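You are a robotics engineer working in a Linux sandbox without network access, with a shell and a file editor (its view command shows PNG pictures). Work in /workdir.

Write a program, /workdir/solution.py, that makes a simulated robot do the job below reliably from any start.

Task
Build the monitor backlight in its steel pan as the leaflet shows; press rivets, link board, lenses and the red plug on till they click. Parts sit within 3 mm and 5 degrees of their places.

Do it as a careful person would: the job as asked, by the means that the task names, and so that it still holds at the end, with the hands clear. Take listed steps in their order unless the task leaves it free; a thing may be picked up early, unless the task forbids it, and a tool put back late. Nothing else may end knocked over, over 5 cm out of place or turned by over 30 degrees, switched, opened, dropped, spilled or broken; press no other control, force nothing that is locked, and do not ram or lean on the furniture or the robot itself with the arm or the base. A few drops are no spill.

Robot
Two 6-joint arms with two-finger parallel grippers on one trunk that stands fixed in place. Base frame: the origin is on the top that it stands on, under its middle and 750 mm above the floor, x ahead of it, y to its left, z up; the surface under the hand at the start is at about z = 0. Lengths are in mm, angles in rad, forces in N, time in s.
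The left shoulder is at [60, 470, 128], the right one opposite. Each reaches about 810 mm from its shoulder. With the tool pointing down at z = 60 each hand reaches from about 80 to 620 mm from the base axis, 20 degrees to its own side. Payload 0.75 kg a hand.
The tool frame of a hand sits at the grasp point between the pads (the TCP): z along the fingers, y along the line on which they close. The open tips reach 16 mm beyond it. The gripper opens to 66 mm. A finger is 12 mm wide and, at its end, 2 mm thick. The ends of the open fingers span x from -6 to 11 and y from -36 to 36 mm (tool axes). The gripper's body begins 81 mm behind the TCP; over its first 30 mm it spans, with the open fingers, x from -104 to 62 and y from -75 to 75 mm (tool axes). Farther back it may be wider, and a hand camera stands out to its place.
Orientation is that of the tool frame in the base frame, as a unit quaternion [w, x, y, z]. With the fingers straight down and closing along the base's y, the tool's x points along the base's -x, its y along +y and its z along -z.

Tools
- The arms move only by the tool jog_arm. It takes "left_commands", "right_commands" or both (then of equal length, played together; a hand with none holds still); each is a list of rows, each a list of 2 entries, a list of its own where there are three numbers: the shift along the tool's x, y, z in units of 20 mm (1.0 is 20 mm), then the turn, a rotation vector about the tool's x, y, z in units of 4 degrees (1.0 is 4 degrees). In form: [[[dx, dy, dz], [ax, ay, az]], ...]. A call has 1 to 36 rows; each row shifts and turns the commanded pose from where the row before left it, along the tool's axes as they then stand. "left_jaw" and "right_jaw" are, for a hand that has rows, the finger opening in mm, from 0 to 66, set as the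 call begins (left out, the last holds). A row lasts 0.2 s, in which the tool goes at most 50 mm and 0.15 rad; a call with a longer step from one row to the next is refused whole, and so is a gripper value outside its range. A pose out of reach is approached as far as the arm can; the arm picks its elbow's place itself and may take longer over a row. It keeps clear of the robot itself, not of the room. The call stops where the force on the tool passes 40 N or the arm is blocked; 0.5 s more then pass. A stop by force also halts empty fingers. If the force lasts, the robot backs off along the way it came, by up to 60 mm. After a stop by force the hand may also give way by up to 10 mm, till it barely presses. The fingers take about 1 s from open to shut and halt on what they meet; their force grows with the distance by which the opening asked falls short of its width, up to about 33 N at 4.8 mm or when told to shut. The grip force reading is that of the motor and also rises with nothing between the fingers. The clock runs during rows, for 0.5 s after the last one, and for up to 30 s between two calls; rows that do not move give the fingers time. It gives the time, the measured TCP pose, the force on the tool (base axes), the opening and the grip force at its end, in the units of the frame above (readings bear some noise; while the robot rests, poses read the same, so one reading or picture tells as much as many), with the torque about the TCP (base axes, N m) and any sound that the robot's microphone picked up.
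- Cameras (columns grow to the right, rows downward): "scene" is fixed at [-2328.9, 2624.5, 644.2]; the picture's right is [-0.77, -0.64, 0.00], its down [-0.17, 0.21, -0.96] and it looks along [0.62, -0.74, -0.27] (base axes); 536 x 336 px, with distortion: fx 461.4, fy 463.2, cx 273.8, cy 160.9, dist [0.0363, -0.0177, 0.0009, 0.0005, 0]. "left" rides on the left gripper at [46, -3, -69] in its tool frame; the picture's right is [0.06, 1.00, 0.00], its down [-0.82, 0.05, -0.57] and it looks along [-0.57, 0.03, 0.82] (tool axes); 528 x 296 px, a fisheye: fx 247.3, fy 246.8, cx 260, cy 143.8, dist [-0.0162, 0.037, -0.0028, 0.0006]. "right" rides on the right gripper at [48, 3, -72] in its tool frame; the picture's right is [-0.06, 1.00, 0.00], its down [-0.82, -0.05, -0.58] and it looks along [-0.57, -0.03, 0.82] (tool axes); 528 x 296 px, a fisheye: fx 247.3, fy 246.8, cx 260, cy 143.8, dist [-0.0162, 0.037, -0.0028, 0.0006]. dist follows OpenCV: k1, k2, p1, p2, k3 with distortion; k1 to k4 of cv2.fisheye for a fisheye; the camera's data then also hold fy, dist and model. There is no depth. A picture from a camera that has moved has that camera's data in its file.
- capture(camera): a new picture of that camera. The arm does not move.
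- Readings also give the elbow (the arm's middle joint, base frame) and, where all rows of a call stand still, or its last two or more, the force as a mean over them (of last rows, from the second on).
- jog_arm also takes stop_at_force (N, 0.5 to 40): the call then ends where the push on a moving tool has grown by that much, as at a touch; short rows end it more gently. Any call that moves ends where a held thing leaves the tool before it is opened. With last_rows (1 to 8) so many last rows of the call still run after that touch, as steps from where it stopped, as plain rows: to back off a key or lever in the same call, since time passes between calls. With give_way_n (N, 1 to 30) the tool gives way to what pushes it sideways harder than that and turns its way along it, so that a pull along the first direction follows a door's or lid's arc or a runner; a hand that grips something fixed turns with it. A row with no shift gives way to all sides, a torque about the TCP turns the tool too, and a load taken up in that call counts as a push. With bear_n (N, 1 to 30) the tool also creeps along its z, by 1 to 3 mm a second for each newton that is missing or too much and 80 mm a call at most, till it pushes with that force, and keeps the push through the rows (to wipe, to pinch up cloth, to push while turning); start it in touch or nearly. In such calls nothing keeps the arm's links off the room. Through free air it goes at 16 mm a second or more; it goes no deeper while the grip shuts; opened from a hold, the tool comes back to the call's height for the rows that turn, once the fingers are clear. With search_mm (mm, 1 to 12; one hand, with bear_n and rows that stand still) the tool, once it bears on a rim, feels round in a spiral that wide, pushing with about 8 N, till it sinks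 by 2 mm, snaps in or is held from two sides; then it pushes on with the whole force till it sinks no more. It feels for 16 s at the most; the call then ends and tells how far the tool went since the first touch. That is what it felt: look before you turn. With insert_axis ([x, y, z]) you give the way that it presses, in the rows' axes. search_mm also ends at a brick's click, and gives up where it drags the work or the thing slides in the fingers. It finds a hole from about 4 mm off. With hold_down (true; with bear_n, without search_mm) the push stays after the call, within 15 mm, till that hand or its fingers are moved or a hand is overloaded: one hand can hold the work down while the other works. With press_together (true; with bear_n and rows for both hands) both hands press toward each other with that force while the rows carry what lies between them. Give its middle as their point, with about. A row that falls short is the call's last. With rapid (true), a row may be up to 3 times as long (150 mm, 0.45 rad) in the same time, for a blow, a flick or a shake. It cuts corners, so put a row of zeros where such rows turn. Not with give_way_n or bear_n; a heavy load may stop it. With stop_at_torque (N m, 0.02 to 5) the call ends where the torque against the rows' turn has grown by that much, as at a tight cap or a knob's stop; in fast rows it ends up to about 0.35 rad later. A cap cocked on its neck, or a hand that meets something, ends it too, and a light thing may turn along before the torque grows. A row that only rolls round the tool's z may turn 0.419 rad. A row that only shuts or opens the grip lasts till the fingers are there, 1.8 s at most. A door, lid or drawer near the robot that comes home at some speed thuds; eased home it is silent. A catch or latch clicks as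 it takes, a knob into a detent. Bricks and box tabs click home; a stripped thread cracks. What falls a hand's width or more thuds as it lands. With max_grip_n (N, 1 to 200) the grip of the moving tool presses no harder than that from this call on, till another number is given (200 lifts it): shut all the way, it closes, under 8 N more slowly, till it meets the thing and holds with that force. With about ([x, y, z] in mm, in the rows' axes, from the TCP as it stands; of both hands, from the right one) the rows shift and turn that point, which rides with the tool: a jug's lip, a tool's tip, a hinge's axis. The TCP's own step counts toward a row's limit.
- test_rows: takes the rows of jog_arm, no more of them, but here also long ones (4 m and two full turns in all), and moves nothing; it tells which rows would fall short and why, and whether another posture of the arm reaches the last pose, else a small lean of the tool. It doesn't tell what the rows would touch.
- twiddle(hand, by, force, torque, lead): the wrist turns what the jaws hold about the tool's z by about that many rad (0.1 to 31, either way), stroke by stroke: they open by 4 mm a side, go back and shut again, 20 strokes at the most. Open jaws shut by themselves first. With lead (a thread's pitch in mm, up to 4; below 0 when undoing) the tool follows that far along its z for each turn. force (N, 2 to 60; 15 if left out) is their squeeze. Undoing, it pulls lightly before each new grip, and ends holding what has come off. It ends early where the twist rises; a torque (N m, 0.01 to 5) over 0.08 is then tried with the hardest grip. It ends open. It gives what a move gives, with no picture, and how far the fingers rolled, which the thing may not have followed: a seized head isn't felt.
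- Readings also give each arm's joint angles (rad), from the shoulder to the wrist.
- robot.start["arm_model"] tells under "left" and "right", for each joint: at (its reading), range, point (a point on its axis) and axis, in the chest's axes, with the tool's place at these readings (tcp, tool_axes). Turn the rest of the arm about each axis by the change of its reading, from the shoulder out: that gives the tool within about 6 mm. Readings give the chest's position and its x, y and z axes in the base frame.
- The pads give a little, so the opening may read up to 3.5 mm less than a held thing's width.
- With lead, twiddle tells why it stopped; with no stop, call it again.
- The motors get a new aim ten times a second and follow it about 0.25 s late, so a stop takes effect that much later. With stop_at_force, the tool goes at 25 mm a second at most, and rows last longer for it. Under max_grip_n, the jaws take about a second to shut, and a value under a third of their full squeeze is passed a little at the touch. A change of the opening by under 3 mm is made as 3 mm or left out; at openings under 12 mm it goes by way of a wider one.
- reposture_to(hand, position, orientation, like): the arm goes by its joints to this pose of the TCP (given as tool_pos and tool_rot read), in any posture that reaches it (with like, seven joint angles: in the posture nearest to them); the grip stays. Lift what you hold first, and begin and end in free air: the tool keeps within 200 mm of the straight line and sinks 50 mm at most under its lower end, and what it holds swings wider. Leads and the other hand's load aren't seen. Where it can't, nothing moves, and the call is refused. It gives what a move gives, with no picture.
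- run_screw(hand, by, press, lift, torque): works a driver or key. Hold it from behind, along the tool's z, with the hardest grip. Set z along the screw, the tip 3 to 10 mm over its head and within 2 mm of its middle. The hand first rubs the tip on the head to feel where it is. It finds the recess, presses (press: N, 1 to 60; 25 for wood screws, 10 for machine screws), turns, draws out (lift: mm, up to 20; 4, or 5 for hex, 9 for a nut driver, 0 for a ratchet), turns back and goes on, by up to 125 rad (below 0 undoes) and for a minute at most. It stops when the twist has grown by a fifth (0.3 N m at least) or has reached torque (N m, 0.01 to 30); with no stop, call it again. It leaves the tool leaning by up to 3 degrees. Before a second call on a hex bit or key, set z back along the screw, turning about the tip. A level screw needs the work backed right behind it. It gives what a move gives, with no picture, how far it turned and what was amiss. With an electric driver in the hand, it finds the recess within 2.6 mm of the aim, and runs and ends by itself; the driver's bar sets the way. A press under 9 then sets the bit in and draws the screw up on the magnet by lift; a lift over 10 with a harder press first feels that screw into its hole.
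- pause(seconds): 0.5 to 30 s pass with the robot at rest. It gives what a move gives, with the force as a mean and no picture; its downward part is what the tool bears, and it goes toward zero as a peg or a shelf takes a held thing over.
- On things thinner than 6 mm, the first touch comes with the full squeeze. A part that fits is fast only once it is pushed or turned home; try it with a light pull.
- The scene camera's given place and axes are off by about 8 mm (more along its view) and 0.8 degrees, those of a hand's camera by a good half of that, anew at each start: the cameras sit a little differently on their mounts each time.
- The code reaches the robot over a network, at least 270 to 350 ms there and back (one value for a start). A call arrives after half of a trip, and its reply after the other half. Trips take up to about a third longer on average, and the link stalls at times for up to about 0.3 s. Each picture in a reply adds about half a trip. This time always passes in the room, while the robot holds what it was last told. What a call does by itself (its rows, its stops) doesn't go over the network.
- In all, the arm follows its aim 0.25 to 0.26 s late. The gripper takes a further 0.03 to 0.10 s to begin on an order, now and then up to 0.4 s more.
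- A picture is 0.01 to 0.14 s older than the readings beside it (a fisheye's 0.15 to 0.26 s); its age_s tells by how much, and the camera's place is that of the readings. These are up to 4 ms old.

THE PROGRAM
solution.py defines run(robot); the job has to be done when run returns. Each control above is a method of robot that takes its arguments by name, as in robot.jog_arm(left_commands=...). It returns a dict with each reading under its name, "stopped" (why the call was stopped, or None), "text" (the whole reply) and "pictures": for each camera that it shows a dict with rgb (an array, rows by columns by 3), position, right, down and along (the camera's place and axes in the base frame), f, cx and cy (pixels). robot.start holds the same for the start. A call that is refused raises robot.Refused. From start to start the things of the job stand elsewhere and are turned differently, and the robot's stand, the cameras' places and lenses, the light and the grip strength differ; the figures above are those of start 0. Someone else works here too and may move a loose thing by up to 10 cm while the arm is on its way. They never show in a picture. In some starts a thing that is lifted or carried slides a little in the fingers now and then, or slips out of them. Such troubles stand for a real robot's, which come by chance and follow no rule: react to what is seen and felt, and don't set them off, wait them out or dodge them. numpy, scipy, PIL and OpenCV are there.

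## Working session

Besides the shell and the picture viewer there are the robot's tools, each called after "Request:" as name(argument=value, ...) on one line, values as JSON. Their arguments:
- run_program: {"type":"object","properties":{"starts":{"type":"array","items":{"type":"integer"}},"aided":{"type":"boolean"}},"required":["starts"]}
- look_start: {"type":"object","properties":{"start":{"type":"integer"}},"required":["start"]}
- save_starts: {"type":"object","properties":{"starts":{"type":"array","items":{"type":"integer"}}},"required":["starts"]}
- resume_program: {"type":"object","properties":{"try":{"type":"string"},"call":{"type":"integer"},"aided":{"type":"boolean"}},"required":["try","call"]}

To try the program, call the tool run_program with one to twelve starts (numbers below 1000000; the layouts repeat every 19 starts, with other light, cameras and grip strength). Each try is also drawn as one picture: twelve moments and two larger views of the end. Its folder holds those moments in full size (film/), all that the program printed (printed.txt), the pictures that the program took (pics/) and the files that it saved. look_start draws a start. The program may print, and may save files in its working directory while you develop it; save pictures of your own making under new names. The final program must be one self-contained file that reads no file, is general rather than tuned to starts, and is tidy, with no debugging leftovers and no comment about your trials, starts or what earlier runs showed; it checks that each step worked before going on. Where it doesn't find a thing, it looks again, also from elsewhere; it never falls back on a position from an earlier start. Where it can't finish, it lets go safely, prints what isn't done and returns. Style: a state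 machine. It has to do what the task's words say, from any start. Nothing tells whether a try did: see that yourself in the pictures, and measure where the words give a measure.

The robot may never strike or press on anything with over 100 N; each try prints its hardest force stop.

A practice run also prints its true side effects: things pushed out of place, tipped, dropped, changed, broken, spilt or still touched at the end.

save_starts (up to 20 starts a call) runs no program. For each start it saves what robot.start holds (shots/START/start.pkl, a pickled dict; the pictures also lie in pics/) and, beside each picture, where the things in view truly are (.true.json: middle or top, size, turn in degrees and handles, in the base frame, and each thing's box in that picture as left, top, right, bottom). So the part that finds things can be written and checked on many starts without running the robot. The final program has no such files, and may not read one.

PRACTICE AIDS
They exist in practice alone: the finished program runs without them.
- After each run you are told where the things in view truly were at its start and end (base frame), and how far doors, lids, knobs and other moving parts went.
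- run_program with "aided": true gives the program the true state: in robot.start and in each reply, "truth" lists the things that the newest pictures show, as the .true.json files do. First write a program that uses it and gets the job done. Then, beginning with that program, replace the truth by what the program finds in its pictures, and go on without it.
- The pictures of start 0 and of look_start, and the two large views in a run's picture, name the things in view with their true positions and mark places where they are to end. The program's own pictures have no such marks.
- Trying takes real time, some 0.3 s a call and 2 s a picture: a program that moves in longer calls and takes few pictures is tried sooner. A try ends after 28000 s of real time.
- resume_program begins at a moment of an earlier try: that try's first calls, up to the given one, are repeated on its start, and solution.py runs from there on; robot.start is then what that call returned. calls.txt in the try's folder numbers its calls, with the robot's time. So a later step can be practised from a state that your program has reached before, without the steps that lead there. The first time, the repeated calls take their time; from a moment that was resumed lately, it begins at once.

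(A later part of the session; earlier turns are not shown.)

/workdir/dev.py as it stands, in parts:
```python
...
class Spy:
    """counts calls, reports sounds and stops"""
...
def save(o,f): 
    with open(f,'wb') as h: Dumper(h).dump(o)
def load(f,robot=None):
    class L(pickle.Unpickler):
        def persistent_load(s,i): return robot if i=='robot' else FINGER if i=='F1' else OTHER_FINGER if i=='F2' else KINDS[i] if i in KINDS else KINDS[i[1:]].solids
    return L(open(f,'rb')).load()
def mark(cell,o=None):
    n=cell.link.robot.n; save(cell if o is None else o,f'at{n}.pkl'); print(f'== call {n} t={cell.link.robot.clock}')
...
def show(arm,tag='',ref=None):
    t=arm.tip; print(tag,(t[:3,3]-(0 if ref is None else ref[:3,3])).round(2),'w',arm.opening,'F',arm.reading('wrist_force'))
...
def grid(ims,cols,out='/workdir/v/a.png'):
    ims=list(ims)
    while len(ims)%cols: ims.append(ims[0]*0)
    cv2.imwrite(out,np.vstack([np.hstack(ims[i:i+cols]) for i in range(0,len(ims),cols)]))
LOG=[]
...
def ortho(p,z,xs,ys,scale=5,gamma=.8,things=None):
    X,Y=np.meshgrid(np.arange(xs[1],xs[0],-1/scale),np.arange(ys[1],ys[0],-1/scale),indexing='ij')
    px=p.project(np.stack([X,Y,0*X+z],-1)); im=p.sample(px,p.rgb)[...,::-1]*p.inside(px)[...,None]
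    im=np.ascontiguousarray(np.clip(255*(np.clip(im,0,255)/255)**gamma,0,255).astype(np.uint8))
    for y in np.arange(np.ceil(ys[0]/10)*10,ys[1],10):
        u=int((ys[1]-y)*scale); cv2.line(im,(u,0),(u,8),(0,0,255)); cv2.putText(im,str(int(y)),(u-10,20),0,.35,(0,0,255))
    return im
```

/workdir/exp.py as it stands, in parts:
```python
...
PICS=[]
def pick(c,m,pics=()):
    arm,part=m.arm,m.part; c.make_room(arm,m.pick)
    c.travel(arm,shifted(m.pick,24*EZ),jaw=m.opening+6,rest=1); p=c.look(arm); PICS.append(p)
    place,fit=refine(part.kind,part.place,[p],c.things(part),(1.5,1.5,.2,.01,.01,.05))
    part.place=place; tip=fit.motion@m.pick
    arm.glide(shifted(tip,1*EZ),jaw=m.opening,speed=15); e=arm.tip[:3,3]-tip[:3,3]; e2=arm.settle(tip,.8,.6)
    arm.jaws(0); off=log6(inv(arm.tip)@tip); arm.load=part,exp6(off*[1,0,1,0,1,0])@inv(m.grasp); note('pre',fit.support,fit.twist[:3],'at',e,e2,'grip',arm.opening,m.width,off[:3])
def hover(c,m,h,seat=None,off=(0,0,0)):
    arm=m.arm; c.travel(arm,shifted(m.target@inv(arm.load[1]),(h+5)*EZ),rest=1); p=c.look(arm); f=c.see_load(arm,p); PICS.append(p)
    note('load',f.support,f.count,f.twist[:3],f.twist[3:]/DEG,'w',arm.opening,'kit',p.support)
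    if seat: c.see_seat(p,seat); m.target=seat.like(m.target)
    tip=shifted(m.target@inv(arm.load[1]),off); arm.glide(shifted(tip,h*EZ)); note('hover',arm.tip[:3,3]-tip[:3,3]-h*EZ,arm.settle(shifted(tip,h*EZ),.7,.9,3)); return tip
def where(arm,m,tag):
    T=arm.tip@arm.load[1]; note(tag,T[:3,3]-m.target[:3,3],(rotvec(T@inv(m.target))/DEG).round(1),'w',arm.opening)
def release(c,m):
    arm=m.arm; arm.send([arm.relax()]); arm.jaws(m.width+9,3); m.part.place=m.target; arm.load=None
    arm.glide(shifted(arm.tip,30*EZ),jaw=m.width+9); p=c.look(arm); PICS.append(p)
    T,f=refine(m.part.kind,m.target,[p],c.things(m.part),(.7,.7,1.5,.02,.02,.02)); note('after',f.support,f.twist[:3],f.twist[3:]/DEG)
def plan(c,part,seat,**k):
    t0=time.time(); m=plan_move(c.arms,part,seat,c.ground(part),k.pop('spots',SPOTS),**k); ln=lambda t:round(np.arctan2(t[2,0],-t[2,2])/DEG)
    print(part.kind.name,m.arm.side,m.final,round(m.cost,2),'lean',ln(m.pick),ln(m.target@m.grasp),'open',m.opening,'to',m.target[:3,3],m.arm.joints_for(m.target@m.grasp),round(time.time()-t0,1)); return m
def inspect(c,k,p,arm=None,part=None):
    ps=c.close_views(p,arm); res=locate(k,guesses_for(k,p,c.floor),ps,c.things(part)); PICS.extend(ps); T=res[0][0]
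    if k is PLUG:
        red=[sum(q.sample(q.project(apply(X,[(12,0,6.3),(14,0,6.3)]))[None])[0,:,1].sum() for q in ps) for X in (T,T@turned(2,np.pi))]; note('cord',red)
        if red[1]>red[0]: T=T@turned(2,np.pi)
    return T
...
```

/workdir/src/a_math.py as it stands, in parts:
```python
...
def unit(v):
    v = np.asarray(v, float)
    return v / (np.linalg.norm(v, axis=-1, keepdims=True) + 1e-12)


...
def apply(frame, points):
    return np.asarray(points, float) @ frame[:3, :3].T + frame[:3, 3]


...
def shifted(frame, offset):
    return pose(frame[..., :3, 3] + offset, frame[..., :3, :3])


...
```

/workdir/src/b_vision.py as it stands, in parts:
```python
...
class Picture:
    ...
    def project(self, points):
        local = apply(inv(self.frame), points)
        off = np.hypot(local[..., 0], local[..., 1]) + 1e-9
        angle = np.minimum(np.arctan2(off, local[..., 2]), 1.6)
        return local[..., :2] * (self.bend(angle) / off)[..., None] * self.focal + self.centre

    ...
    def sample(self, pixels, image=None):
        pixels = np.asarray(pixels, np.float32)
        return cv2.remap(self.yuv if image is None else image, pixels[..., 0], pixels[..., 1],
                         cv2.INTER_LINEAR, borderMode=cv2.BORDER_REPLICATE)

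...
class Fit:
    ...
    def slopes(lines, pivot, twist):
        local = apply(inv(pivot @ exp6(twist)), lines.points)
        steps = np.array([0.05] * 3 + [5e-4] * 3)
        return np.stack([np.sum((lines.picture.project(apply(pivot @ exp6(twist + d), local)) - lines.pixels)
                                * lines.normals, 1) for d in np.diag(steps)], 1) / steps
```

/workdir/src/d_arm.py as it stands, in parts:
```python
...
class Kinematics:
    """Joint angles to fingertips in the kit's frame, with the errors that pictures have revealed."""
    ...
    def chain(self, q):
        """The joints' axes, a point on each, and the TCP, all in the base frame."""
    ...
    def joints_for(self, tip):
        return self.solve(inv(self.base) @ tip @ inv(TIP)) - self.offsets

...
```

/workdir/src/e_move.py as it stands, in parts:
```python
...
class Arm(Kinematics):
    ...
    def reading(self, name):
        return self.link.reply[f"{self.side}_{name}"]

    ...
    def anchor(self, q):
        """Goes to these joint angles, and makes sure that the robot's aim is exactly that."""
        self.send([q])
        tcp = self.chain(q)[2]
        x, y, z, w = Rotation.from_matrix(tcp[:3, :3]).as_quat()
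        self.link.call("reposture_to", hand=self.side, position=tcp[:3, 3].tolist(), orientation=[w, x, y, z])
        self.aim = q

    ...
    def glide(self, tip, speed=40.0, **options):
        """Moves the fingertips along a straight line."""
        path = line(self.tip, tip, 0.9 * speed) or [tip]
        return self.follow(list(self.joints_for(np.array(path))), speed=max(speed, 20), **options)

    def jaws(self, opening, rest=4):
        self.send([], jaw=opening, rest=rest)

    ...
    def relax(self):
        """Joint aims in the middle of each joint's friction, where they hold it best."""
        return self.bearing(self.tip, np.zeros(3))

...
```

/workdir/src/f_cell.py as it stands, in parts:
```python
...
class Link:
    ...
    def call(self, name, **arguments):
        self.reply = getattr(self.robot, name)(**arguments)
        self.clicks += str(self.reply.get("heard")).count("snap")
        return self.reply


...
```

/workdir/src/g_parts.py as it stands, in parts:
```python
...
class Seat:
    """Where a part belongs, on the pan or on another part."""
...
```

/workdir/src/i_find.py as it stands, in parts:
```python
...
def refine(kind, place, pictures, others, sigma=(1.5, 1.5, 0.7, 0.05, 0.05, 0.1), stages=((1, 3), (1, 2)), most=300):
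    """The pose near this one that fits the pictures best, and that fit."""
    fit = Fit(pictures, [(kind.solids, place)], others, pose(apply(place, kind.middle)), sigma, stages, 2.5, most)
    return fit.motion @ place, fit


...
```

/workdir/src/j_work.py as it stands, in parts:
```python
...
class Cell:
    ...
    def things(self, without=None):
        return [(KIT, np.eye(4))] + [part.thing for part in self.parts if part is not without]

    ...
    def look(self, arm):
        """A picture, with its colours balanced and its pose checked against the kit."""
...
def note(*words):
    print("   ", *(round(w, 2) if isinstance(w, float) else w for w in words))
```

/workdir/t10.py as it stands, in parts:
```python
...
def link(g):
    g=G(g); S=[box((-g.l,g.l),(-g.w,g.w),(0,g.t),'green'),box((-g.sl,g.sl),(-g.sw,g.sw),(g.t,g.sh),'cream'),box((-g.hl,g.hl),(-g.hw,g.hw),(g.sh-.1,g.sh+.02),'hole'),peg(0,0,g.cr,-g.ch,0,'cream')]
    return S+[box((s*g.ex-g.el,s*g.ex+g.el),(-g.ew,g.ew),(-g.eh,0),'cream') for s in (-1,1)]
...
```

Request:
run_program(starts=[19,20,21,23,24,25,26,27,29,30,31,32], aided=true)

```text
start 19: the program ran to its end; ended at 85 s after 41 calls; force stops 0; side effects: none; picture: runs/020_start19/film.png
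truly, at the start (base frame, mm): white light bar middle [378.0, 180.0, 19.0], turned 0.0 degrees; white light bar middle [378.0, 245.0, 19.0], turned 0.0 degrees; round lens middle [474.0, 29.0, 12.0], turned 139.0 degrees; round lens middle [411.0, -237.0, 12.0], turned 120.0 degrees; round lens middle [395.0, -331.0, 9.0], turned 1.0 degrees; black push rivet middle [428.0, -146.0, 13.0], turned -64.0 degrees; round lens middle [518.0, -159.0, 12.0], turned 158.0 degrees; round lens middle [481.0, -331.0, 9.0], turned 111.0 degrees; black push rivet middle [358.0, -255.0, 17.0], turned -90.0 degrees; green link board middle [296.0, -285.0, 15.0], turned 90.0 degrees; red power plug middle [430.0, 135.0, 13.0], turned -62.0 degrees; steel backlight pan middle [378.0, -5.0, 17.0], turned -90.0 degrees; red power lead middle [438.0, 109.0, 29.0]; black kit board middle [378.0, -5.0, 8.0], turned -90.0 degrees; leaflet middle [646.0, -5.0, 133.0], turned -90.0 degrees; yellow cloth middle [404.0, 422.0, 22.0], its own corners [[294.0, 391.0, 1.0], [417.0, 385.0, 1.0], [448.0, 503.0, 1.0], [375.0, 368.0, 22.0]], 18% lying open
truly, at the end (base frame, mm): white light bar middle [378.0, 180.0, 19.0], turned 0.0 degrees; white light bar middle [378.0, 245.0, 19.0], turned 0.0 degrees; round lens middle [474.0, 29.0, 12.0], turned 139.0 degrees; round lens middle [411.0, -237.0, 12.0], turned 120.0 degrees; round lens middle [395.0, -331.0, 9.0], turned 1.0 degrees; black push rivet middle [428.0, -146.0, 13.0], turned -64.0 degrees; round lens middle [518.0, -159.0, 12.0], turned 158.0 degrees; round lens middle [481.0, -331.0, 9.0], turned 111.0 degrees; round lens middle [544.0, -315.0, 9.0], turned 24.0 degrees; black push rivet middle [358.0, -255.0, 17.0], turned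 -90.0 degrees; green link board middle [296.0, -285.0, 15.0], turned 90.0 degrees; red power plug middle [430.0, 135.0, 13.0], turned -62.0 degrees; steel backlight pan middle [378.0, -5.0, 17.0], turned -90.0 degrees; black kit board middle [378.0, -5.0, 8.0], turned -90.0 degrees; red power lead middle [438.0, 109.0, 29.0]; leaflet middle [646.0, -5.0, 133.0], turned -90.0 degrees
5 5 r0.89 r0.90 r0.89 r0.94 r0.89 l0.92 l0.93 l0.91 84.2 150

start 20: the program ran to its end; ended at 85 s after 41 calls; force stops 0; side effects: none; picture: runs/020_start20/film.png
truly, at the start (base frame, mm): white light bar middle [328.0, 230.0, 19.0], turned 0.0 degrees; white light bar middle [328.0, 295.0, 19.0], turned 0.0 degrees; round lens middle [286.0, -125.0, 12.0], turned -83.0 degrees; round lens middle [429.0, -213.0, 12.0], turned 165.0 degrees; round lens middle [361.0, -284.0, 5.0], turned 62.0 degrees; black push rivet middle [407.0, -139.0, 13.0], turned -56.0 degrees; round lens middle [457.0, 119.0, 12.0], turned -137.0 degrees; round lens middle [456.0, -263.0, 12.0], turned 61.0 degrees; round lens middle [334.0, -244.0, 12.0], turned 25.0 degrees; black push rivet middle [312.0, -294.0, 6.0], turned -92.0 degrees; green link board middle [238.0, -180.0, 15.0], turned 0.0 degrees; red power plug middle [381.0, 186.0, 13.0], turned 153.0 degrees; steel backlight pan middle [328.0, 45.0, 17.0], turned -90.0 degrees; black kit board middle [328.0, 45.0, 8.0], turned -90.0 degrees; red power lead middle [427.0, 145.0, 16.0]; leaflet middle [596.0, 45.0, 133.0], turned -90.0 degrees
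truly, at the end (base frame, mm): white light bar middle [328.0, 230.0, 19.0], turned 0.0 degrees; white light bar middle [328.0, 295.0, 19.0], turned 0.0 degrees; round lens middle [286.0, -125.0, 12.0], turned -83.0 degrees; round lens middle [429.0, -213.0, 12.0], turned 165.0 degrees; round lens middle [361.0, -284.0, 5.0], turned 62.0 degrees; black push rivet middle [407.0, -139.0, 13.0], turned -56.0 degrees; round lens middle [457.0, 119.0, 12.0], turned -137.0 degrees; round lens middle [456.0, -263.0, 12.0], turned 61.0 degrees; round lens middle [334.0, -244.0, 12.0], turned 25.0 degrees; black push rivet middle [312.0, -294.0, 6.0], turned -92.0 degrees; green link board middle [238.0, -180.0, 15.0], turned 0.0 degrees; red power plug middle [381.0, 186.0, 13.0], turned 153.0 degrees; steel backlight pan middle [328.0, 45.0, 17.0], turned -90.0 degrees; black kit board middle [328.0, 45.0, 8.0], turned -90.0 degrees; red power lead middle [427.0, 145.0, 16.0]; leaflet middle [596.0, 45.0, 133.0], turned -90.0 degrees
truly, parts that move: spares box lid turns from 90 (shut) to 0 (open) degrees: -0 at the start, -0 to -0 on the way, -0 at the end; spares box lid flap turns from 90 (shut) to 0 (open) degrees: 0 at the start, 0 to 0 on the way, 0 at the end
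5 5 r0.91 r0.89 r0.83 r0.93 l0.93 l0.94 l0.93 l0.90 83.9 151

start 21: the program ran to its end; ended at 83 s after 41 calls; force stops 0; side effects: none; picture: runs/020_start21/film.png
truly, at the start (base frame, mm): white light bar middle [328.0, 230.0, 19.0], turned 0.0 degrees; white light bar middle [328.0, 295.0, 19.0], turned 0.0 degrees; round lens middle [283.0, -107.0, 12.0], turned -58.0 degrees; round lens middle [337.0, -213.0, 12.0], turned 119.0 degrees; round lens middle [371.0, -222.0, 12.0], turned -83.0 degrees; black push rivet middle [330.0, -118.0, 13.0], turned 18.0 degrees; round lens middle [470.0, -165.0, 12.0], turned -115.0 degrees; round lens middle [429.0, -230.0, 12.0], turned 85.0 degrees; round lens middle [478.0, -235.0, 12.0], turned -53.0 degrees; black push rivet middle [281.0, -330.0, 6.0], turned -146.0 degrees; green link board middle [246.0, -247.0, 15.0], turned -73.0 degrees; red power plug middle [421.0, 182.0, 13.0], turned 131.0 degrees; steel backlight pan middle [328.0, 45.0, 17.0], turned -90.0 degrees; black kit board middle [328.0, 45.0, 8.0], turned -90.0 degrees; red power lead middle [425.0, 123.0, 16.0]; leaflet middle [596.0, 45.0, 133.0], turned -90.0 degrees
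truly, at the end (base frame, mm): white light bar middle [328.0, 230.0, 19.0], turned 0.0 degrees; white light bar middle [328.0, 295.0, 19.0], turned 0.0 degrees; round lens middle [283.0, -107.0, 12.0], turned -58.0 degrees; round lens middle [337.0, -213.0, 12.0], turned 119.0 degrees; round lens middle [371.0, -222.0, 12.0], turned -83.0 degrees; black push rivet middle [330.0, -118.0, 13.0], turned 18.0 degrees; round lens middle [470.0, -165.0, 12.0], turned -115.0 degrees; round lens middle [429.0, -230.0, 12.0], turned 85.0 degrees; round lens middle [478.0, -235.0, 12.0], turned -53.0 degrees; black push rivet middle [281.0, -330.0, 6.0], turned -146.0 degrees; green link board middle [246.0, -247.0, 15.0], turned -73.0 degrees; red power plug middle [421.0, 182.0, 13.0], turned 131.0 degrees; steel backlight pan middle [328.0, 45.0, 17.0], turned -90.0 degrees; black kit board middle [328.0, 45.0, 8.0], turned -90.0 degrees; red power lead middle [425.0, 123.0, 16.0]; leaflet middle [596.0, 45.0, 133.0], turned -90.0 degrees
5 5 r0.92 r0.90 r0.80 r0.90 l0.91 l0.94 l0.93 l0.90 82.6 148

start 23: the program ran to its end; ended at 84 s after 41 calls; force stops 0; side effects: none; picture: runs/020_start23/film.png
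truly, at the start (base frame, mm): white light bar middle [328.0, 230.0, 19.0], turned 0.0 degrees; white light bar middle [328.0, 295.0, 19.0], turned 0.0 degrees; round lens middle [427.0, -30.0, 12.0], turned 31.0 degrees; round lens middle [377.0, -269.0, 12.0], turned -170.0 degrees; round lens middle [451.0, -269.0, 12.0], turned 82.0 degrees; round lens middle [429.0, 91.0, 12.0], turned 119.0 degrees; round lens middle [338.0, -244.0, 12.0], turned 62.0 degrees; round lens middle [400.0, -232.0, 12.0], turned -11.0 degrees; black push rivet middle [215.0, -307.0, 6.0], turned -143.0 degrees; green link board middle [238.0, -180.0, 15.0], turned 0.0 degrees; red power plug middle [380.0, 187.0, 13.0], turned -121.0 degrees; steel backlight pan middle [328.0, 45.0, 17.0], turned -90.0 degrees; red power lead middle [426.0, 150.0, 16.0]; black kit board middle [328.0, 45.0, 8.0], turned -90.0 degrees; leaflet middle [596.0, 45.0, 133.0], turned -90.0 degrees; yellow cloth middle [354.0, 472.0, 22.0], its own corners [[244.0, 441.0, 1.0], [367.0, 435.0, 1.0], [398.0, 553.0, 1.0], [325.0, 418.0, 22.0]], 18% lying open
truly, at the end (base frame, mm): white light bar middle [328.0, 230.0, 19.0], turned 0.0 degrees; white light bar middle [328.0, 295.0, 19.0], turned 0.0 degrees; round lens middle [427.0, -30.0, 12.0], turned 31.0 degrees; round lens middle [377.0, -269.0, 12.0], turned -170.0 degrees; round lens middle [451.0, -269.0, 12.0], turned 82.0 degrees; black push rivet middle [427.0, -62.0, 13.0], turned -22.0 degrees; round lens middle [429.0, 91.0, 12.0], turned 119.0 degrees; round lens middle [338.0, -244.0, 12.0], turned 62.0 degrees; round lens middle [400.0, -232.0, 12.0], turned -11.0 degrees; black push rivet middle [215.0, -307.0, 6.0], turned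 -143.0 degrees; green link board middle [238.0, -180.0, 15.0], turned 0.0 degrees; red power plug middle [380.0, 187.0, 13.0], turned -121.0 degrees; steel backlight pan middle [328.0, 45.0, 17.0], turned -90.0 degrees; black kit board middle [328.0, 45.0, 8.0], turned -90.0 degrees; red power lead middle [426.0, 150.0, 16.0]; leaflet middle [596.0, 45.0, 133.0], turned -90.0 degrees
5 5 r0.83 r0.88 r0.73 r0.91 l0.92 l0.94 l0.90 l0.92 83.7 159

start 24: the program ran to its end; ended at 81 s after 41 calls; force stops 0; side effects: none; picture: runs/020_start24/film.png
truly, at the start (base frame, mm): white light bar middle [278.0, 180.0, 19.0], turned 0.0 degrees; white light bar middle [278.0, 245.0, 19.0], turned 0.0 degrees; round lens middle [410.0, -182.0, 12.0], turned 70.0 degrees; round lens middle [444.0, -237.0, 9.0], turned -84.0 degrees; round lens middle [319.0, -315.0, 12.0], turned 89.0 degrees; black push rivet middle [290.0, -162.0, 13.0], turned -2.0 degrees; round lens middle [387.0, -74.0, 12.0], turned 69.0 degrees; round lens middle [395.0, -331.0, 9.0], turned -69.0 degrees; round lens middle [428.0, -288.0, 12.0], turned -167.0 degrees; black push rivet middle [226.0, -217.0, 13.0], turned -43.0 degrees; green link board middle [195.0, -352.0, 8.0], turned 92.0 degrees; red power plug middle [409.0, 108.0, 13.0], turned -1.0 degrees; red power lead middle [364.0, 110.0, 13.0]; steel backlight pan middle [278.0, -5.0, 17.0], turned -90.0 degrees; black kit board middle [278.0, -5.0, 8.0], turned -90.0 degrees; leaflet middle [546.0, -5.0, 133.0], turned -90.0 degrees
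truly, at the end (base frame, mm): white light bar middle [278.0, 180.0, 19.0], turned 0.0 degrees; white light bar middle [278.0, 245.0, 19.0], turned 0.0 degrees; round lens middle [410.0, -182.0, 12.0], turned 70.0 degrees; round lens middle [444.0, -237.0, 9.0], turned -84.0 degrees; round lens middle [319.0, -315.0, 12.0], turned 89.0 degrees; black push rivet middle [290.0, -162.0, 13.0], turned -2.0 degrees; round lens middle [387.0, -74.0, 12.0], turned 69.0 degrees; round lens middle [395.0, -331.0, 9.0], turned -69.0 degrees; round lens middle [428.0, -288.0, 12.0], turned -167.0 degrees; black push rivet middle [226.0, -217.0, 13.0], turned -43.0 degrees; green link board middle [195.0, -352.0, 8.0], turned 92.0 degrees; red power plug middle [409.0, 108.0, 13.0], turned -1.0 degrees; steel backlight pan middle [278.0, -5.0, 17.0], turned -90.0 degrees; black kit board middle [278.0, -5.0, 8.0], turned -90.0 degrees; red power lead middle [364.0, 110.0, 13.0]; feet carton middle [588.0, -435.0, 25.0], turned -83.0 degrees
truly, parts that move: spares box right lid wing turns from 90 (shut) to 0 (open) degrees: 0 at the start, 0 to 0 on the way, 0 at the end; spares box lid turns from 90 (shut) to 0 (open) degrees: -0 at the start, -0 to -0 on the way, -0 at the end
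5 5 r0.87 r0.88 r0.81 r0.91 r0.96 l0.93 l0.94 l0.94 80.9 150

start 25: the program ran to its end; ended at 83 s after 41 calls; force stops 0; side effects: none; picture: runs/020_start25/film.png
truly, at the start (base frame, mm): white light bar middle [328.0, 230.0, 19.0], turned 0.0 degrees; white light bar middle [328.0, 295.0, 19.0], turned 0.0 degrees; round lens middle [498.0, -280.0, 5.0], turned 124.0 degrees; round lens middle [329.0, -179.0, 12.0], turned -29.0 degrees; black push rivet middle [451.0, -156.0, 13.0], turned -80.0 degrees; round lens middle [468.0, -83.0, 12.0], turned -170.0 degrees; round lens middle [334.0, -267.0, 12.0], turned 142.0 degrees; round lens middle [433.0, -269.0, 12.0], turned 180.0 degrees; black push rivet middle [273.0, -175.0, 13.0], turned 25.0 degrees; green link board middle [261.0, -262.0, 15.0], turned -34.0 degrees; red power plug middle [453.0, 121.0, 13.0], turned -30.0 degrees; steel backlight pan middle [328.0, 45.0, 17.0], turned -90.0 degrees; black kit board middle [328.0, 45.0, 8.0], turned -90.0 degrees; red power lead middle [426.0, 151.0, 14.0]; leaflet middle [596.0, 45.0, 133.0], turned -90.0 degrees; yellow cloth middle [354.0, 472.0, 22.0], its own corners [[244.0, 441.0, 1.0], [367.0, 435.0, 1.0], [398.0, 553.0, 1.0], [325.0, 418.0, 22.0]], 18% lying open
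truly, at the end (base frame, mm): white light bar middle [328.0, 230.0, 19.0], turned 0.0 degrees; white light bar middle [328.0, 295.0, 19.0], turned 0.0 degrees; round lens middle [498.0, -280.0, 5.0], turned 124.0 degrees; round lens middle [329.0, -179.0, 12.0], turned -29.0 degrees; black push rivet middle [451.0, -156.0, 13.0], turned -80.0 degrees; round lens middle [468.0, -83.0, 12.0], turned -170.0 degrees; round lens middle [334.0, -267.0, 12.0], turned 142.0 degrees; round lens middle [433.0, -269.0, 12.0], turned 180.0 degrees; black push rivet middle [273.0, -175.0, 13.0], turned 25.0 degrees; green link board middle [261.0, -262.0, 15.0], turned -34.0 degrees; red power plug middle [453.0, 121.0, 13.0], turned -30.0 degrees; steel backlight pan middle [328.0, 45.0, 17.0], turned -90.0 degrees; black kit board middle [328.0, 45.0, 8.0], turned -90.0 degrees; red power lead middle [426.0, 151.0, 14.0]; leaflet middle [596.0, 45.0, 133.0], turned -90.0 degrees; feet carton middle [638.0, -385.0, 25.0], turned -83.0 degrees
5 5 r0.89 r0.87 r0.84 r0.92 l0.90 l0.94 l0.93 l0.92 82.2 152

start 26: the program ran to its end; ended at 84 s after 41 calls; force stops 0; side effects: none; picture: runs/020_start26/film.png
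truly, at the start (base frame, mm): white light bar middle [328.0, 230.0, 19.0], turned 0.0 degrees; white light bar middle [328.0, 295.0, 19.0], turned 0.0 degrees; round lens middle [429.0, -91.0, 12.0], turned 40.0 degrees; round lens middle [351.0, -282.0, 9.0], turned 153.0 degrees; round lens middle [422.0, -252.0, 12.0], turned 85.0 degrees; black push rivet middle [476.0, -99.0, 13.0], turned 36.0 degrees; round lens middle [417.0, 187.0, 12.0], turned 96.0 degrees; round lens middle [462.0, -177.0, 12.0], turned 142.0 degrees; round lens middle [345.0, -215.0, 12.0], turned -13.0 degrees; black push rivet middle [240.0, -283.0, 6.0], turned 170.0 degrees; green link board middle [238.0, -180.0, 15.0], turned 0.0 degrees; red power plug middle [429.0, 59.0, 13.0], turned 9.0 degrees; red power lead middle [430.0, 109.0, 23.0]; steel backlight pan middle [328.0, 45.0, 17.0], turned -90.0 degrees; black kit board middle [328.0, 45.0, 8.0], turned -90.0 degrees; leaflet middle [601.0, 30.0, 133.0], turned -89.0 degrees
truly, at the end (base frame, mm): white light bar middle [328.0, 230.0, 19.0], turned 0.0 degrees; white light bar middle [328.0, 295.0, 19.0], turned 0.0 degrees; round lens middle [429.0, -91.0, 12.0], turned 40.0 degrees; round lens middle [351.0, -282.0, 9.0], turned 153.0 degrees; round lens middle [422.0, -252.0, 12.0], turned 85.0 degrees; black push rivet middle [476.0, -99.0, 13.0], turned 36.0 degrees; round lens middle [417.0, 187.0, 12.0], turned 96.0 degrees; round lens middle [462.0, -177.0, 12.0], turned 142.0 degrees; round lens middle [345.0, -215.0, 12.0], turned -13.0 degrees; black push rivet middle [240.0, -283.0, 6.0], turned 170.0 degrees; green link board middle [238.0, -180.0, 15.0], turned 0.0 degrees; steel backlight pan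 middle [328.0, 45.0, 17.0], turned -90.0 degrees; black kit board middle [328.0, 45.0, 8.0], turned -90.0 degrees; red power lead middle [430.0, 109.0, 23.0]; spares box lid flap middle [227.0, 95.0, -218.0], turned to 0.0 degrees (shut 90.0, open 0.0); leaflet middle [601.0, 30.0, 133.0], turned -89.0 degrees
truly, parts that move: spares box back wall turns from 90 (shut) to 0 (open) degrees: -0 at the start, -0 to -0 on the way, -0 at the end; spares box lid flap turns from 90 (shut) to 0 (open) degrees: 0 at the start, 0 to 0 on the way, 0 at the end
5 5 r0.89 r0.91 r0.84 r0.91 l0.91 l0.95 l0.93 l0.91 83.6 154

start 27: the program ran to its end; ended at 84 s after 41 calls; force stops 0; side effects: none; picture: runs/020_start27/film.png
truly, at the start (base frame, mm): white light bar middle [278.0, 230.0, 19.0], turned 0.0 degrees; white light bar middle [278.0, 295.0, 19.0], turned 0.0 degrees; round lens middle [372.0, 32.0, 12.0], turned -113.0 degrees; round lens middle [403.0, -282.0, 9.0], turned 163.0 degrees; round lens middle [443.0, -254.0, 9.0], turned 138.0 degrees; black push rivet middle [385.0, -32.0, 13.0], turned -27.0 degrees; round lens middle [421.0, -7.0, 12.0], turned 52.0 degrees; round lens middle [413.0, -207.0, 12.0], turned -13.0 degrees; round lens middle [305.0, -245.0, 12.0], turned 163.0 degrees; black push rivet middle [263.0, -231.0, 13.0], turned -77.0 degrees; green link board middle [232.0, -175.0, 15.0], turned -93.0 degrees; red power plug middle [329.0, 187.0, 13.0], turned -10.0 degrees; red power lead middle [370.0, 161.0, 19.0]; steel backlight pan middle [278.0, 45.0, 17.0], turned -90.0 degrees; black kit board middle [278.0, 45.0, 8.0], turned -90.0 degrees; leaflet middle [546.0, 45.0, 133.0], turned -90.0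 degrees
truly, at the end (base frame, mm): white light bar middle [278.0, 230.0, 19.0], turned 0.0 degrees; white light bar middle [278.0, 295.0, 19.0], turned 0.0 degrees; round lens middle [403.0, -282.0, 9.0], turned 163.0 degrees; round lens middle [443.0, -254.0, 9.0], turned 138.0 degrees; black push rivet middle [385.0, -32.0, 13.0], turned -27.0 degrees; round lens middle [413.0, -207.0, 12.0], turned -13.0 degrees; round lens middle [305.0, -245.0, 12.0], turned 163.0 degrees; black push rivet middle [263.0, -231.0, 13.0], turned -77.0 degrees; green link board middle [232.0, -175.0, 15.0], turned -93.0 degrees; red power plug middle [329.0, 187.0, 13.0], turned -10.0 degrees; steel backlight pan middle [278.0, 45.0, 17.0], turned -90.0 degrees; black kit board middle [278.0, 45.0, 8.0], turned -90.0 degrees; red power lead middle [370.0, 161.0, 19.0]; feet carton middle [588.0, -385.0, 25.0], turned -83.0 degrees; spares box lid flap middle [177.0, 95.0, -218.0], turned to 0.0 degrees (shut 90.0, open 0.0); leaflet middle [546.0, 45.0, 133.0], turned -90.0 degrees
truly, parts that move: spares box lid flap turns from 90 (shut) to 0 (open) degrees: 0 at the start, 0 to 0 on the way, 0 at the end; spares box lid turns from 90 (shut) to 0 (open) degrees: -0 at the start, -0 to -0 on the way, -0 at the end
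5 5 r0.89 r0.91 r0.83 r0.91 r0.94 l0.95 l0.94 l0.92 82.8 153

start 29: the program ran to its end; ended at 84 s after 41 calls; force stops 0; side effects: none; picture: runs/020_start29/film.png
truly, at the start (base frame, mm): white light bar middle [328.0, 230.0, 19.0], turned 0.0 degrees; white light bar middle [328.0, 295.0, 19.0], turned 0.0 degrees; round lens middle [328.0, -259.0, 12.0], turned 15.0 degrees; round lens middle [357.0, -182.0, 12.0], turned -35.0 degrees; black push rivet middle [467.0, -153.0, 13.0], turned 47.0 degrees; round lens middle [432.0, 11.0, 12.0], turned 52.0 degrees; round lens middle [349.0, -221.0, 12.0], turned -4.0 degrees; round lens middle [366.0, -284.0, 5.0], turned -75.0 degrees; black push rivet middle [242.0, -186.0, 13.0], turned -33.0 degrees; green link board middle [216.0, -284.0, 13.0], turned -149.0 degrees; red power plug middle [378.0, 187.0, 13.0], turned -6.0 degrees; red power lead middle [417.0, 164.0, 20.0]; steel backlight pan middle [328.0, 45.0, 17.0], turned -90.0 degrees; black kit board middle [328.0, 45.0, 8.0], turned -90.0 degrees; leaflet middle [596.0, 45.0, 133.0], turned -90.0 degrees; feet carton middle [638.0, -385.0, 25.0], turned -83.0 degrees
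truly, at the end (base frame, mm): white light bar middle [328.0, 230.0, 19.0], turned 0.0 degrees; white light bar middle [328.0, 295.0, 19.0], turned 0.0 degrees; round lens middle [467.0, -44.0, 12.0], turned 178.0 degrees; round lens middle [328.0, -259.0, 12.0], turned 15.0 degrees; round lens middle [357.0, -182.0, 12.0], turned -35.0 degrees; black push rivet middle [467.0, -153.0, 13.0], turned 47.0 degrees; round lens middle [349.0, -221.0, 12.0], turned -4.0 degrees; round lens middle [366.0, -284.0, 5.0], turned -75.0 degrees; black push rivet middle [242.0, -186.0, 13.0], turned -33.0 degrees; green link board middle [216.0, -284.0, 13.0], turned -149.0 degrees; red power plug middle [378.0, 187.0, 13.0], turned -6.0 degrees; steel backlight pan middle [328.0, 45.0, 17.0], turned -90.0 degrees; black kit board middle [328.0, 45.0, 8.0], turned -90.0 degrees; red power lead middle [417.0, 164.0, 20.0]; leaflet middle [596.0, 45.0, 133.0], turned -90.0 degrees; feet carton middle [638.0, -385.0, 25.0], turned -83.0 degrees
5 5 r0.91 r0.89 r0.84 r0.93 l0.91 l0.94 l0.91 l0.91 83.7 160

start 30: the program ran to its end; ended at 86 s after 41 calls; force stops 0; side effects: none; picture: runs/020_start30/film.png
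truly, at the start (base frame, mm): white light bar middle [328.0, 180.0, 19.0], turned 0.0 degrees; white light bar middle [328.0, 245.0, 19.0], turned 0.0 degrees; round lens middle [454.0, -183.0, 12.0], turned 44.0 degrees; round lens middle [379.0, -308.0, 12.0], turned -54.0 degrees; round lens middle [454.0, -285.0, 12.0], turned -63.0 degrees; black push rivet middle [437.0, 43.0, 13.0], turned -59.0 degrees; round lens middle [391.0, -211.0, 12.0], turned -126.0 degrees; round lens middle [497.0, -326.0, 5.0], turned 125.0 degrees; round lens middle [343.0, -273.0, 12.0], turned 28.0 degrees; black push rivet middle [271.0, -261.0, 13.0], turned 14.0 degrees; green link board middle [231.0, -336.0, 12.0], turned 135.0 degrees; red power plug middle [383.0, 134.0, 13.0], turned 105.0 degrees; steel backlight pan middle [328.0, -5.0, 17.0], turned -90.0 degrees; black kit board middle [328.0, -5.0, 8.0], turned -90.0 degrees; red power lead middle [423.0, 87.0, 16.0]; leaflet middle [596.0, -5.0, 133.0], turned -90.0 degrees
truly, at the end (base frame, mm): white light bar middle [328.0, 180.0, 19.0], turned 0.0 degrees; white light bar middle [328.0, 245.0, 19.0], turned 0.0 degrees; round lens middle [454.0, -183.0, 12.0], turned 44.0 degrees; round lens middle [379.0, -308.0, 12.0], turned -54.0 degrees; round lens middle [454.0, -285.0, 12.0], turned -63.0 degrees; black push rivet middle [437.0, 43.0, 13.0], turned -59.0 degrees; round lens middle [391.0, -211.0, 12.0], turned -126.0 degrees; round lens middle [497.0, -326.0, 5.0], turned 125.0 degrees; round lens middle [343.0, -273.0, 12.0], turned 28.0 degrees; black push rivet middle [271.0, -261.0, 13.0], turned 14.0 degrees; green link board middle [231.0, -336.0, 12.0], turned 135.0 degrees; red power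 plug middle [383.0, 134.0, 13.0], turned 105.0 degrees; steel backlight pan middle [328.0, -5.0, 17.0], turned -90.0 degrees; black kit board middle [328.0, -5.0, 8.0], turned -90.0 degrees; red power lead middle [423.0, 87.0, 16.0]; leaflet middle [596.0, -5.0, 133.0], turned -90.0 degrees
5 5 r0.90 r0.90 r0.85 r0.91 r0.97 l0.92 l0.92 l0.90 85.6 163

start 31: the program ran to its end; ended at 86 s after 41 calls; force stops 0; side effects: none; picture: runs/020_start31/film.png
truly, at the start (base frame, mm): white light bar middle [328.0, 230.0, 19.0], turned 0.0 degrees; white light bar middle [328.0, 295.0, 19.0], turned 0.0 degrees; round lens middle [341.0, -138.0, 12.0], turned 15.0 degrees; round lens middle [396.0, -217.0, 12.0], turned -44.0 degrees; round lens middle [471.0, -188.0, 12.0], turned -128.0 degrees; black push rivet middle [438.0, -137.0, 13.0], turned -39.0 degrees; round lens middle [294.0, -125.0, 12.0], turned 23.0 degrees; round lens middle [341.0, -189.0, 12.0], turned 167.0 degrees; round lens middle [354.0, -242.0, 12.0], turned -57.0 degrees; black push rivet middle [271.0, -156.0, 13.0], turned 42.0 degrees; green link board middle [309.0, -318.0, 8.0], turned -140.0 degrees; red power plug middle [467.0, 31.0, 13.0], turned 81.0 degrees; steel backlight pan middle [328.0, 45.0, 17.0], turned -90.0 degrees; red power lead middle [416.0, 60.0, 17.0]; black kit board middle [328.0, 45.0, 8.0], turned -90.0 degrees; leaflet middle [596.0, 45.0, 133.0], turned -90.0 degrees
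truly, at the end (base frame, mm): white light bar middle [328.0, 230.0, 19.0], turned 0.0 degrees; white light bar middle [328.0, 295.0, 19.0], turned 0.0 degrees; round lens middle [341.0, -138.0, 12.0], turned 15.0 degrees; round lens middle [396.0, -217.0, 12.0], turned -44.0 degrees; round lens middle [471.0, -188.0, 12.0], turned -128.0 degrees; black push rivet middle [438.0, -137.0, 13.0], turned -39.0 degrees; round lens middle [294.0, -125.0, 12.0], turned 23.0 degrees; round lens middle [341.0, -189.0, 12.0], turned 167.0 degrees; round lens middle [354.0, -242.0, 12.0], turned -57.0 degrees; black push rivet middle [271.0, -156.0, 13.0], turned 42.0 degrees; green link board middle [309.0, -318.0, 8.0], turned -140.0 degrees; red power plug middle [467.0, 31.0, 13.0], turned 81.0 degrees; steel backlight pan middle [328.0, 45.0, 17.0], turned -90.0 degrees; black kit board middle [328.0, 45.0, 8.0], turned -90.0 degrees; red power lead middle [416.0, 60.0, 17.0]; leaflet middle [596.0, 45.0, 133.0], turned -90.0 degrees
5 5 r0.90 r0.91 r0.78 r0.89 l0.92 l0.95 l0.91 l0.91 85.2 154

start 32: the program ran to its end; ended at 83 s after 41 calls; force stops 0; side effects: none; picture: runs/020_start32/film.png
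truly, at the start (base frame, mm): white light bar middle [328.0, 230.0, 19.0], turned 0.0 degrees; white light bar middle [328.0, 295.0, 19.0], turned 0.0 degrees; round lens middle [428.0, 51.0, 12.0], turned 137.0 degrees; round lens middle [395.0, -213.0, 12.0], turned -4.0 degrees; round lens middle [399.0, -267.0, 12.0], turned 150.0 degrees; black push rivet middle [427.0, -63.0, 13.0], turned -3.0 degrees; round lens middle [311.0, -135.0, 12.0], turned -116.0 degrees; round lens middle [467.0, -245.0, 12.0], turned -12.0 degrees; round lens middle [341.0, -223.0, 12.0], turned -180.0 degrees; black push rivet middle [257.0, -294.0, 6.0], turned 88.0 degrees; green link board middle [271.0, -205.0, 15.0], turned -173.0 degrees; red power plug middle [377.0, 185.0, 13.0], turned 10.0 degrees; steel backlight pan middle [328.0, 45.0, 17.0], turned -90.0 degrees; black kit board middle [328.0, 45.0, 8.0], turned -90.0 degrees; red power lead middle [407.0, 168.0, 20.0]; leaflet middle [596.0, 45.0, 133.0], turned -90.0 degrees
truly, at the end (base frame, mm): white light bar middle [328.0, 230.0, 19.0], turned 0.0 degrees; white light bar middle [328.0, 295.0, 19.0], turned 0.0 degrees; round lens middle [395.0, -213.0, 12.0], turned -4.0 degrees; round lens middle [399.0, -267.0, 12.0], turned 150.0 degrees; black push rivet middle [427.0, -63.0, 13.0], turned -3.0 degrees; round lens middle [311.0, -135.0, 12.0], turned -116.0 degrees; round lens middle [467.0, -245.0, 12.0], turned -12.0 degrees; round lens middle [341.0, -223.0, 12.0], turned -180.0 degrees; black push rivet middle [257.0, -294.0, 6.0], turned 88.0 degrees; green link board middle [271.0, -205.0, 15.0], turned -173.0 degrees; red power plug middle [377.0, 185.0, 13.0], turned 10.0 degrees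; steel backlight pan middle [328.0, 45.0, 17.0], turned -90.0 degrees; black kit board middle [328.0, 45.0, 8.0], turned -90.0 degrees; red power lead middle [407.0, 168.0, 20.0]; leaflet middle [596.0, 45.0, 133.0], turned -90.0 degrees; feet carton middle [638.0, -385.0, 25.0], turned -83.0 degrees
5 5 r0.89 r0.90 r0.79 r0.92 l0.89 l0.96 l0.93 l0.90 82.3 156
```

```bash
free -m
```

```text
               total        used        free      shared  buff/cache   available
Mem:            3984         355        3206          13         647        3629
Swap:              0           0           0
```

```bash
cd /workdir
cat > t17.py <<'E'
from dev import *
A=[];B=[]
for f in sorted(glob.glob('runs/0[12][90]_start*/at41.pkl'),key=lambda f:int(f.split('start')[1].split('/')[0])%19):
    c=load(f); p=c.pictures[-2]; S=int(f.split('start')[1].split('/')[0])
    X,Y=np.meshgrid(np.arange(105,-105,-.5),np.arange(262,172,-.5))
    im=p.sample(p.project(np.stack([X,Y,0*X+20],-1)),p.rgb)[...,::-1]; im=np.r_[im[:48],im[-52:]]
    im=np.ascontiguousarray(np.clip(im,0,255).astype(np.uint8)); cv2.putText(im,str(S%19),(0,54),0,.5,(0,255,0)); A.append(im)
    B.append(ortho(c.pictures[-1],14,(-85,85),(-125,125),1.2,1))
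grid(A,3); grid(B,5,'v/b.png')
E
python3 t17.py
```

```text
(no output)
```

View /workdir/v/a.png

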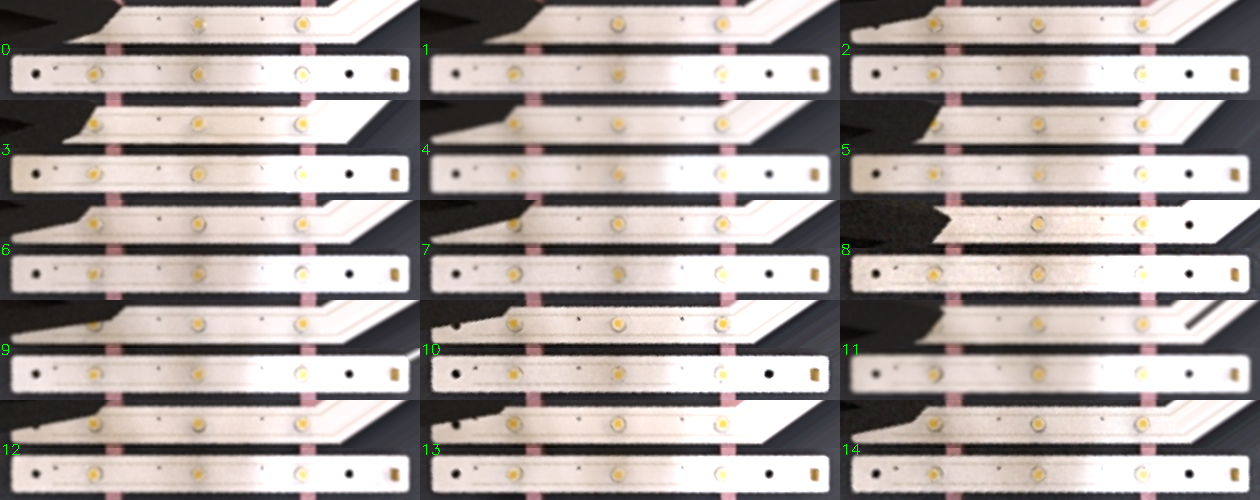

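View /workdir/v/b.png

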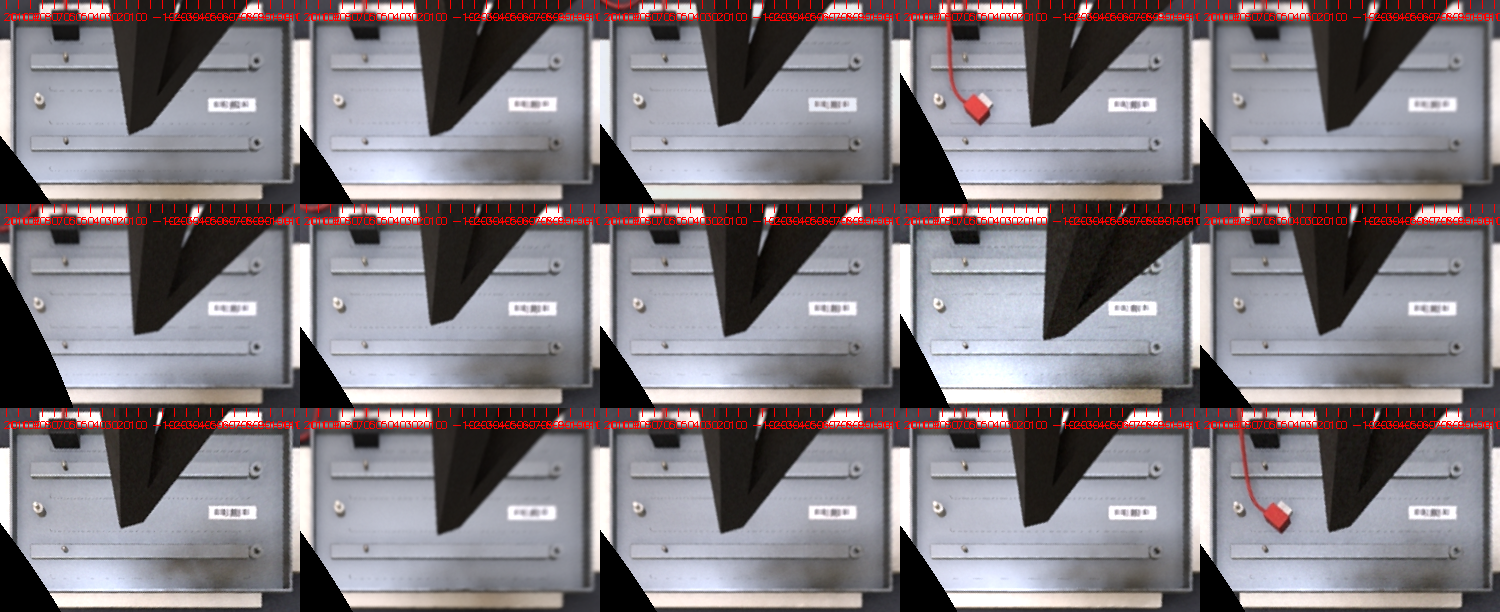

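```bash
cd /workdir; sed -i 's/LED_YS = .*/LED_YS = (46.0, -6.0, -58.0)/' src/c_shapes.py
cat > t18.py <<'E'
from dev import *
f=lambda v:''.join(f'{x:5.0f}' for x in v); g=lambda v:''.join(f'{x:5.1f}' for x in v)
L=load('runs/018_start1/log.pkl'); n=0
for i,e in enumerate(L):
    if 'settle' in e['by'] and (i>100 or 28<i<50):
        K=Kinematics(e['side']); P=lambda q:apply(K.chain(q)[2],TIP[:3,3])
        print(i,'da',f((e['aim']-e['a0'])*1e3),'|dq',f((e['q']-e['q0'])*1e3),'|a-q',f((e['aim']-e['q'])*1e3),'|dp',g(P(e['q'])-P(e['q0'])))
E
python3 t18.py
```

```text
32 da    -6    5  -23    4    3   -8 |dq    -0    8   -3   -6   -4    1 |a-q    -1   -5  -19    2    0    2 |dp   1.6  0.2 -1.6
33 da     8  -22   24   -4   -2   -0 |dq     1   -1    2   -4   -2   -1 |a-q     5  -26    4    1   -0    3 |dp  -0.2  0.4 -0.2
34 da     3   -2    2   -3   -1   -0 |dq     1   -5    4    2   -0   -3 |a-q     8  -23    2   -4   -1    5 |dp  -1.1  0.1  0.6
38 da     4   -8   23   -2    2    7 |dq    -3   -1    9    2   -0   -1 |a-q    -2  -19    1   -3    1    0 |dp  -0.7  2.9 -2.1
39 da     1   -0   -9    7   -3   -0 |dq    -0    0   -0    1    4   -1 |a-q    -1  -19   -8    2   -6    0 |dp  -0.4  0.6 -0.1
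40 da    -0   -0    1    2   -2   -1 |dq    -0   -1    1    2  -10   -1 |a-q    -0  -19   -8    2    2    1 |dp   0.6 -1.5 -0.1
110 da     1    1    3    3   -0   -1 |dq     4    4    1  -12   -0   12 |a-q     2   -8   -3   13   -3  -11 |dp  -1.5  0.5 -3.5
111 da     3  -21    1   -9   -1   10 |dq     0    1    3   -0    4    3 |a-q     4  -31   -5    4   -8   -3 |dp  -1.1  1.3 -2.3
112 da     0    2  -25   -1    4    3 |dq     1   -1  -20   -9    2    9 |a-q     3  -28  -11   13   -6   -9 |dp   1.8 -4.4  7.9
113 da     1   -4   27   -6   -1    5 |dq     2    1   16    5   -7    1 |a-q     3  -33   -0    2   -0   -5 |dp  -2.1  2.6 -6.2
114 da    -3   -2    5    3   -5    2 |dq     1   -0    2    1    0   -0 |a-q    -0  -34    2    5   -6   -3 |dp  -0.7  0.3 -0.5
115 da     1   -0  -10    1    0   -0 |dq     1   -1    0   -3    9    4 |a-q    -0  -34   -8    8  -14   -7 |dp  -1.2  1.2 -0.7
119 da    -5    2   19    3    2   -5 |dq    -0    2    3    1    1    1 |a-q    -4  -11    9  -11   -4    2 |dp  -0.6  1.7 -1.9
120 da    -1  -20  -21    1    1   -0 |dq    -0   -1   -0   -3   -0    2 |a-q    -5  -30  -12   -7   -3   -0 |dp   0.4 -0.3  0.8
```

```bash
cd /workdir; cat >> exp.py <<'E'
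def search(arm,force,radius,m=None):
    q=arm.joints; q2=arm.joints_for(shifted(arm.tip,-2*EZ)); axis=unit((inv(arm.chain(q)[2])@arm.chain(q2)[2])[:3,3]); t0=arm.link.reply['clock']
    r=arm.link.call('jog_arm',**{f'{arm.side}_commands':[STILL]*2},bear_n=force,insert_axis=axis.tolist(),**({'search_mm':radius} if radius else {}))
    print('   TEXT',[l[:200] for l in r['text'].split('\n') if not l.startswith(('left','right','chest'))],round(r['clock']-t0,1),arm.reading('wrist_force'))
    q=arm.joints; J=arm.slopes(q,arm.tip[:3,3]); arm.aim=arm.relax()
def install2(c,part,seat,force=22,radius=3,off=(0,0,0),**k):
    while True:
        m=plan(c,part,seat.place,**k); a=m.arm; pick(c,m)
        if m.final: break
        tip=hover(c,m,3); a.glide(tip,speed=5,free=False); where(a,m,'put'); release(c,m); part.place=inspect(c,part.kind,part.middle,a,part)
    e=part.kind.entry; tip=hover(c,m,e+2,seat,off); a.glide(shifted(tip,(e-1)*EZ),speed=3,free=False); where(a,m,'touch'); mark(c,(c,m,tip))
    search(a,force,radius); where(a,m,'search'); a.jaws(m.width+9,3); show(a,'opened'); m.part.place=m.target; a.load=None
    a.glide(shifted(a.tip,30*EZ),jaw=m.width+9,free=False); show(a,'up'); a.anchor(a.aim); show(a,'anchored'); p=c.look(a); PICS.append(p)
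    T,f=refine(m.part.kind,m.target,[p],c.things(m.part),(.7,.7,1.5,.02,.02,.02)); note('after',f.support,f.twist[:3],f.twist[3:]/DEG); part.seated=True
E
cat > solution.py <<'E'
import sys,os; sys.path.insert(0,'/workdir')
from exp import *
def run(robot):
    robot=Spy(robot,65); c=load('/workdir/runs/018_start1/at65.pkl',robot); c.link.reply=robot.start; L,R=c.arms
    bars=c.parts[1:3]
    for r,bar in zip([p for p in c.parts if p.kind is RIVET],bars):
        r.place=inspect(c,RIVET,r.middle,None,r); install2(c,r,Seat(RIVET,bar,(0,BOSS_Y,3)),off=(0.8,0.8,0))
    mark(c); save(PICS,'pics.pkl'); save(LOG,'log.pkl')
E
```

```text
(no output)
```

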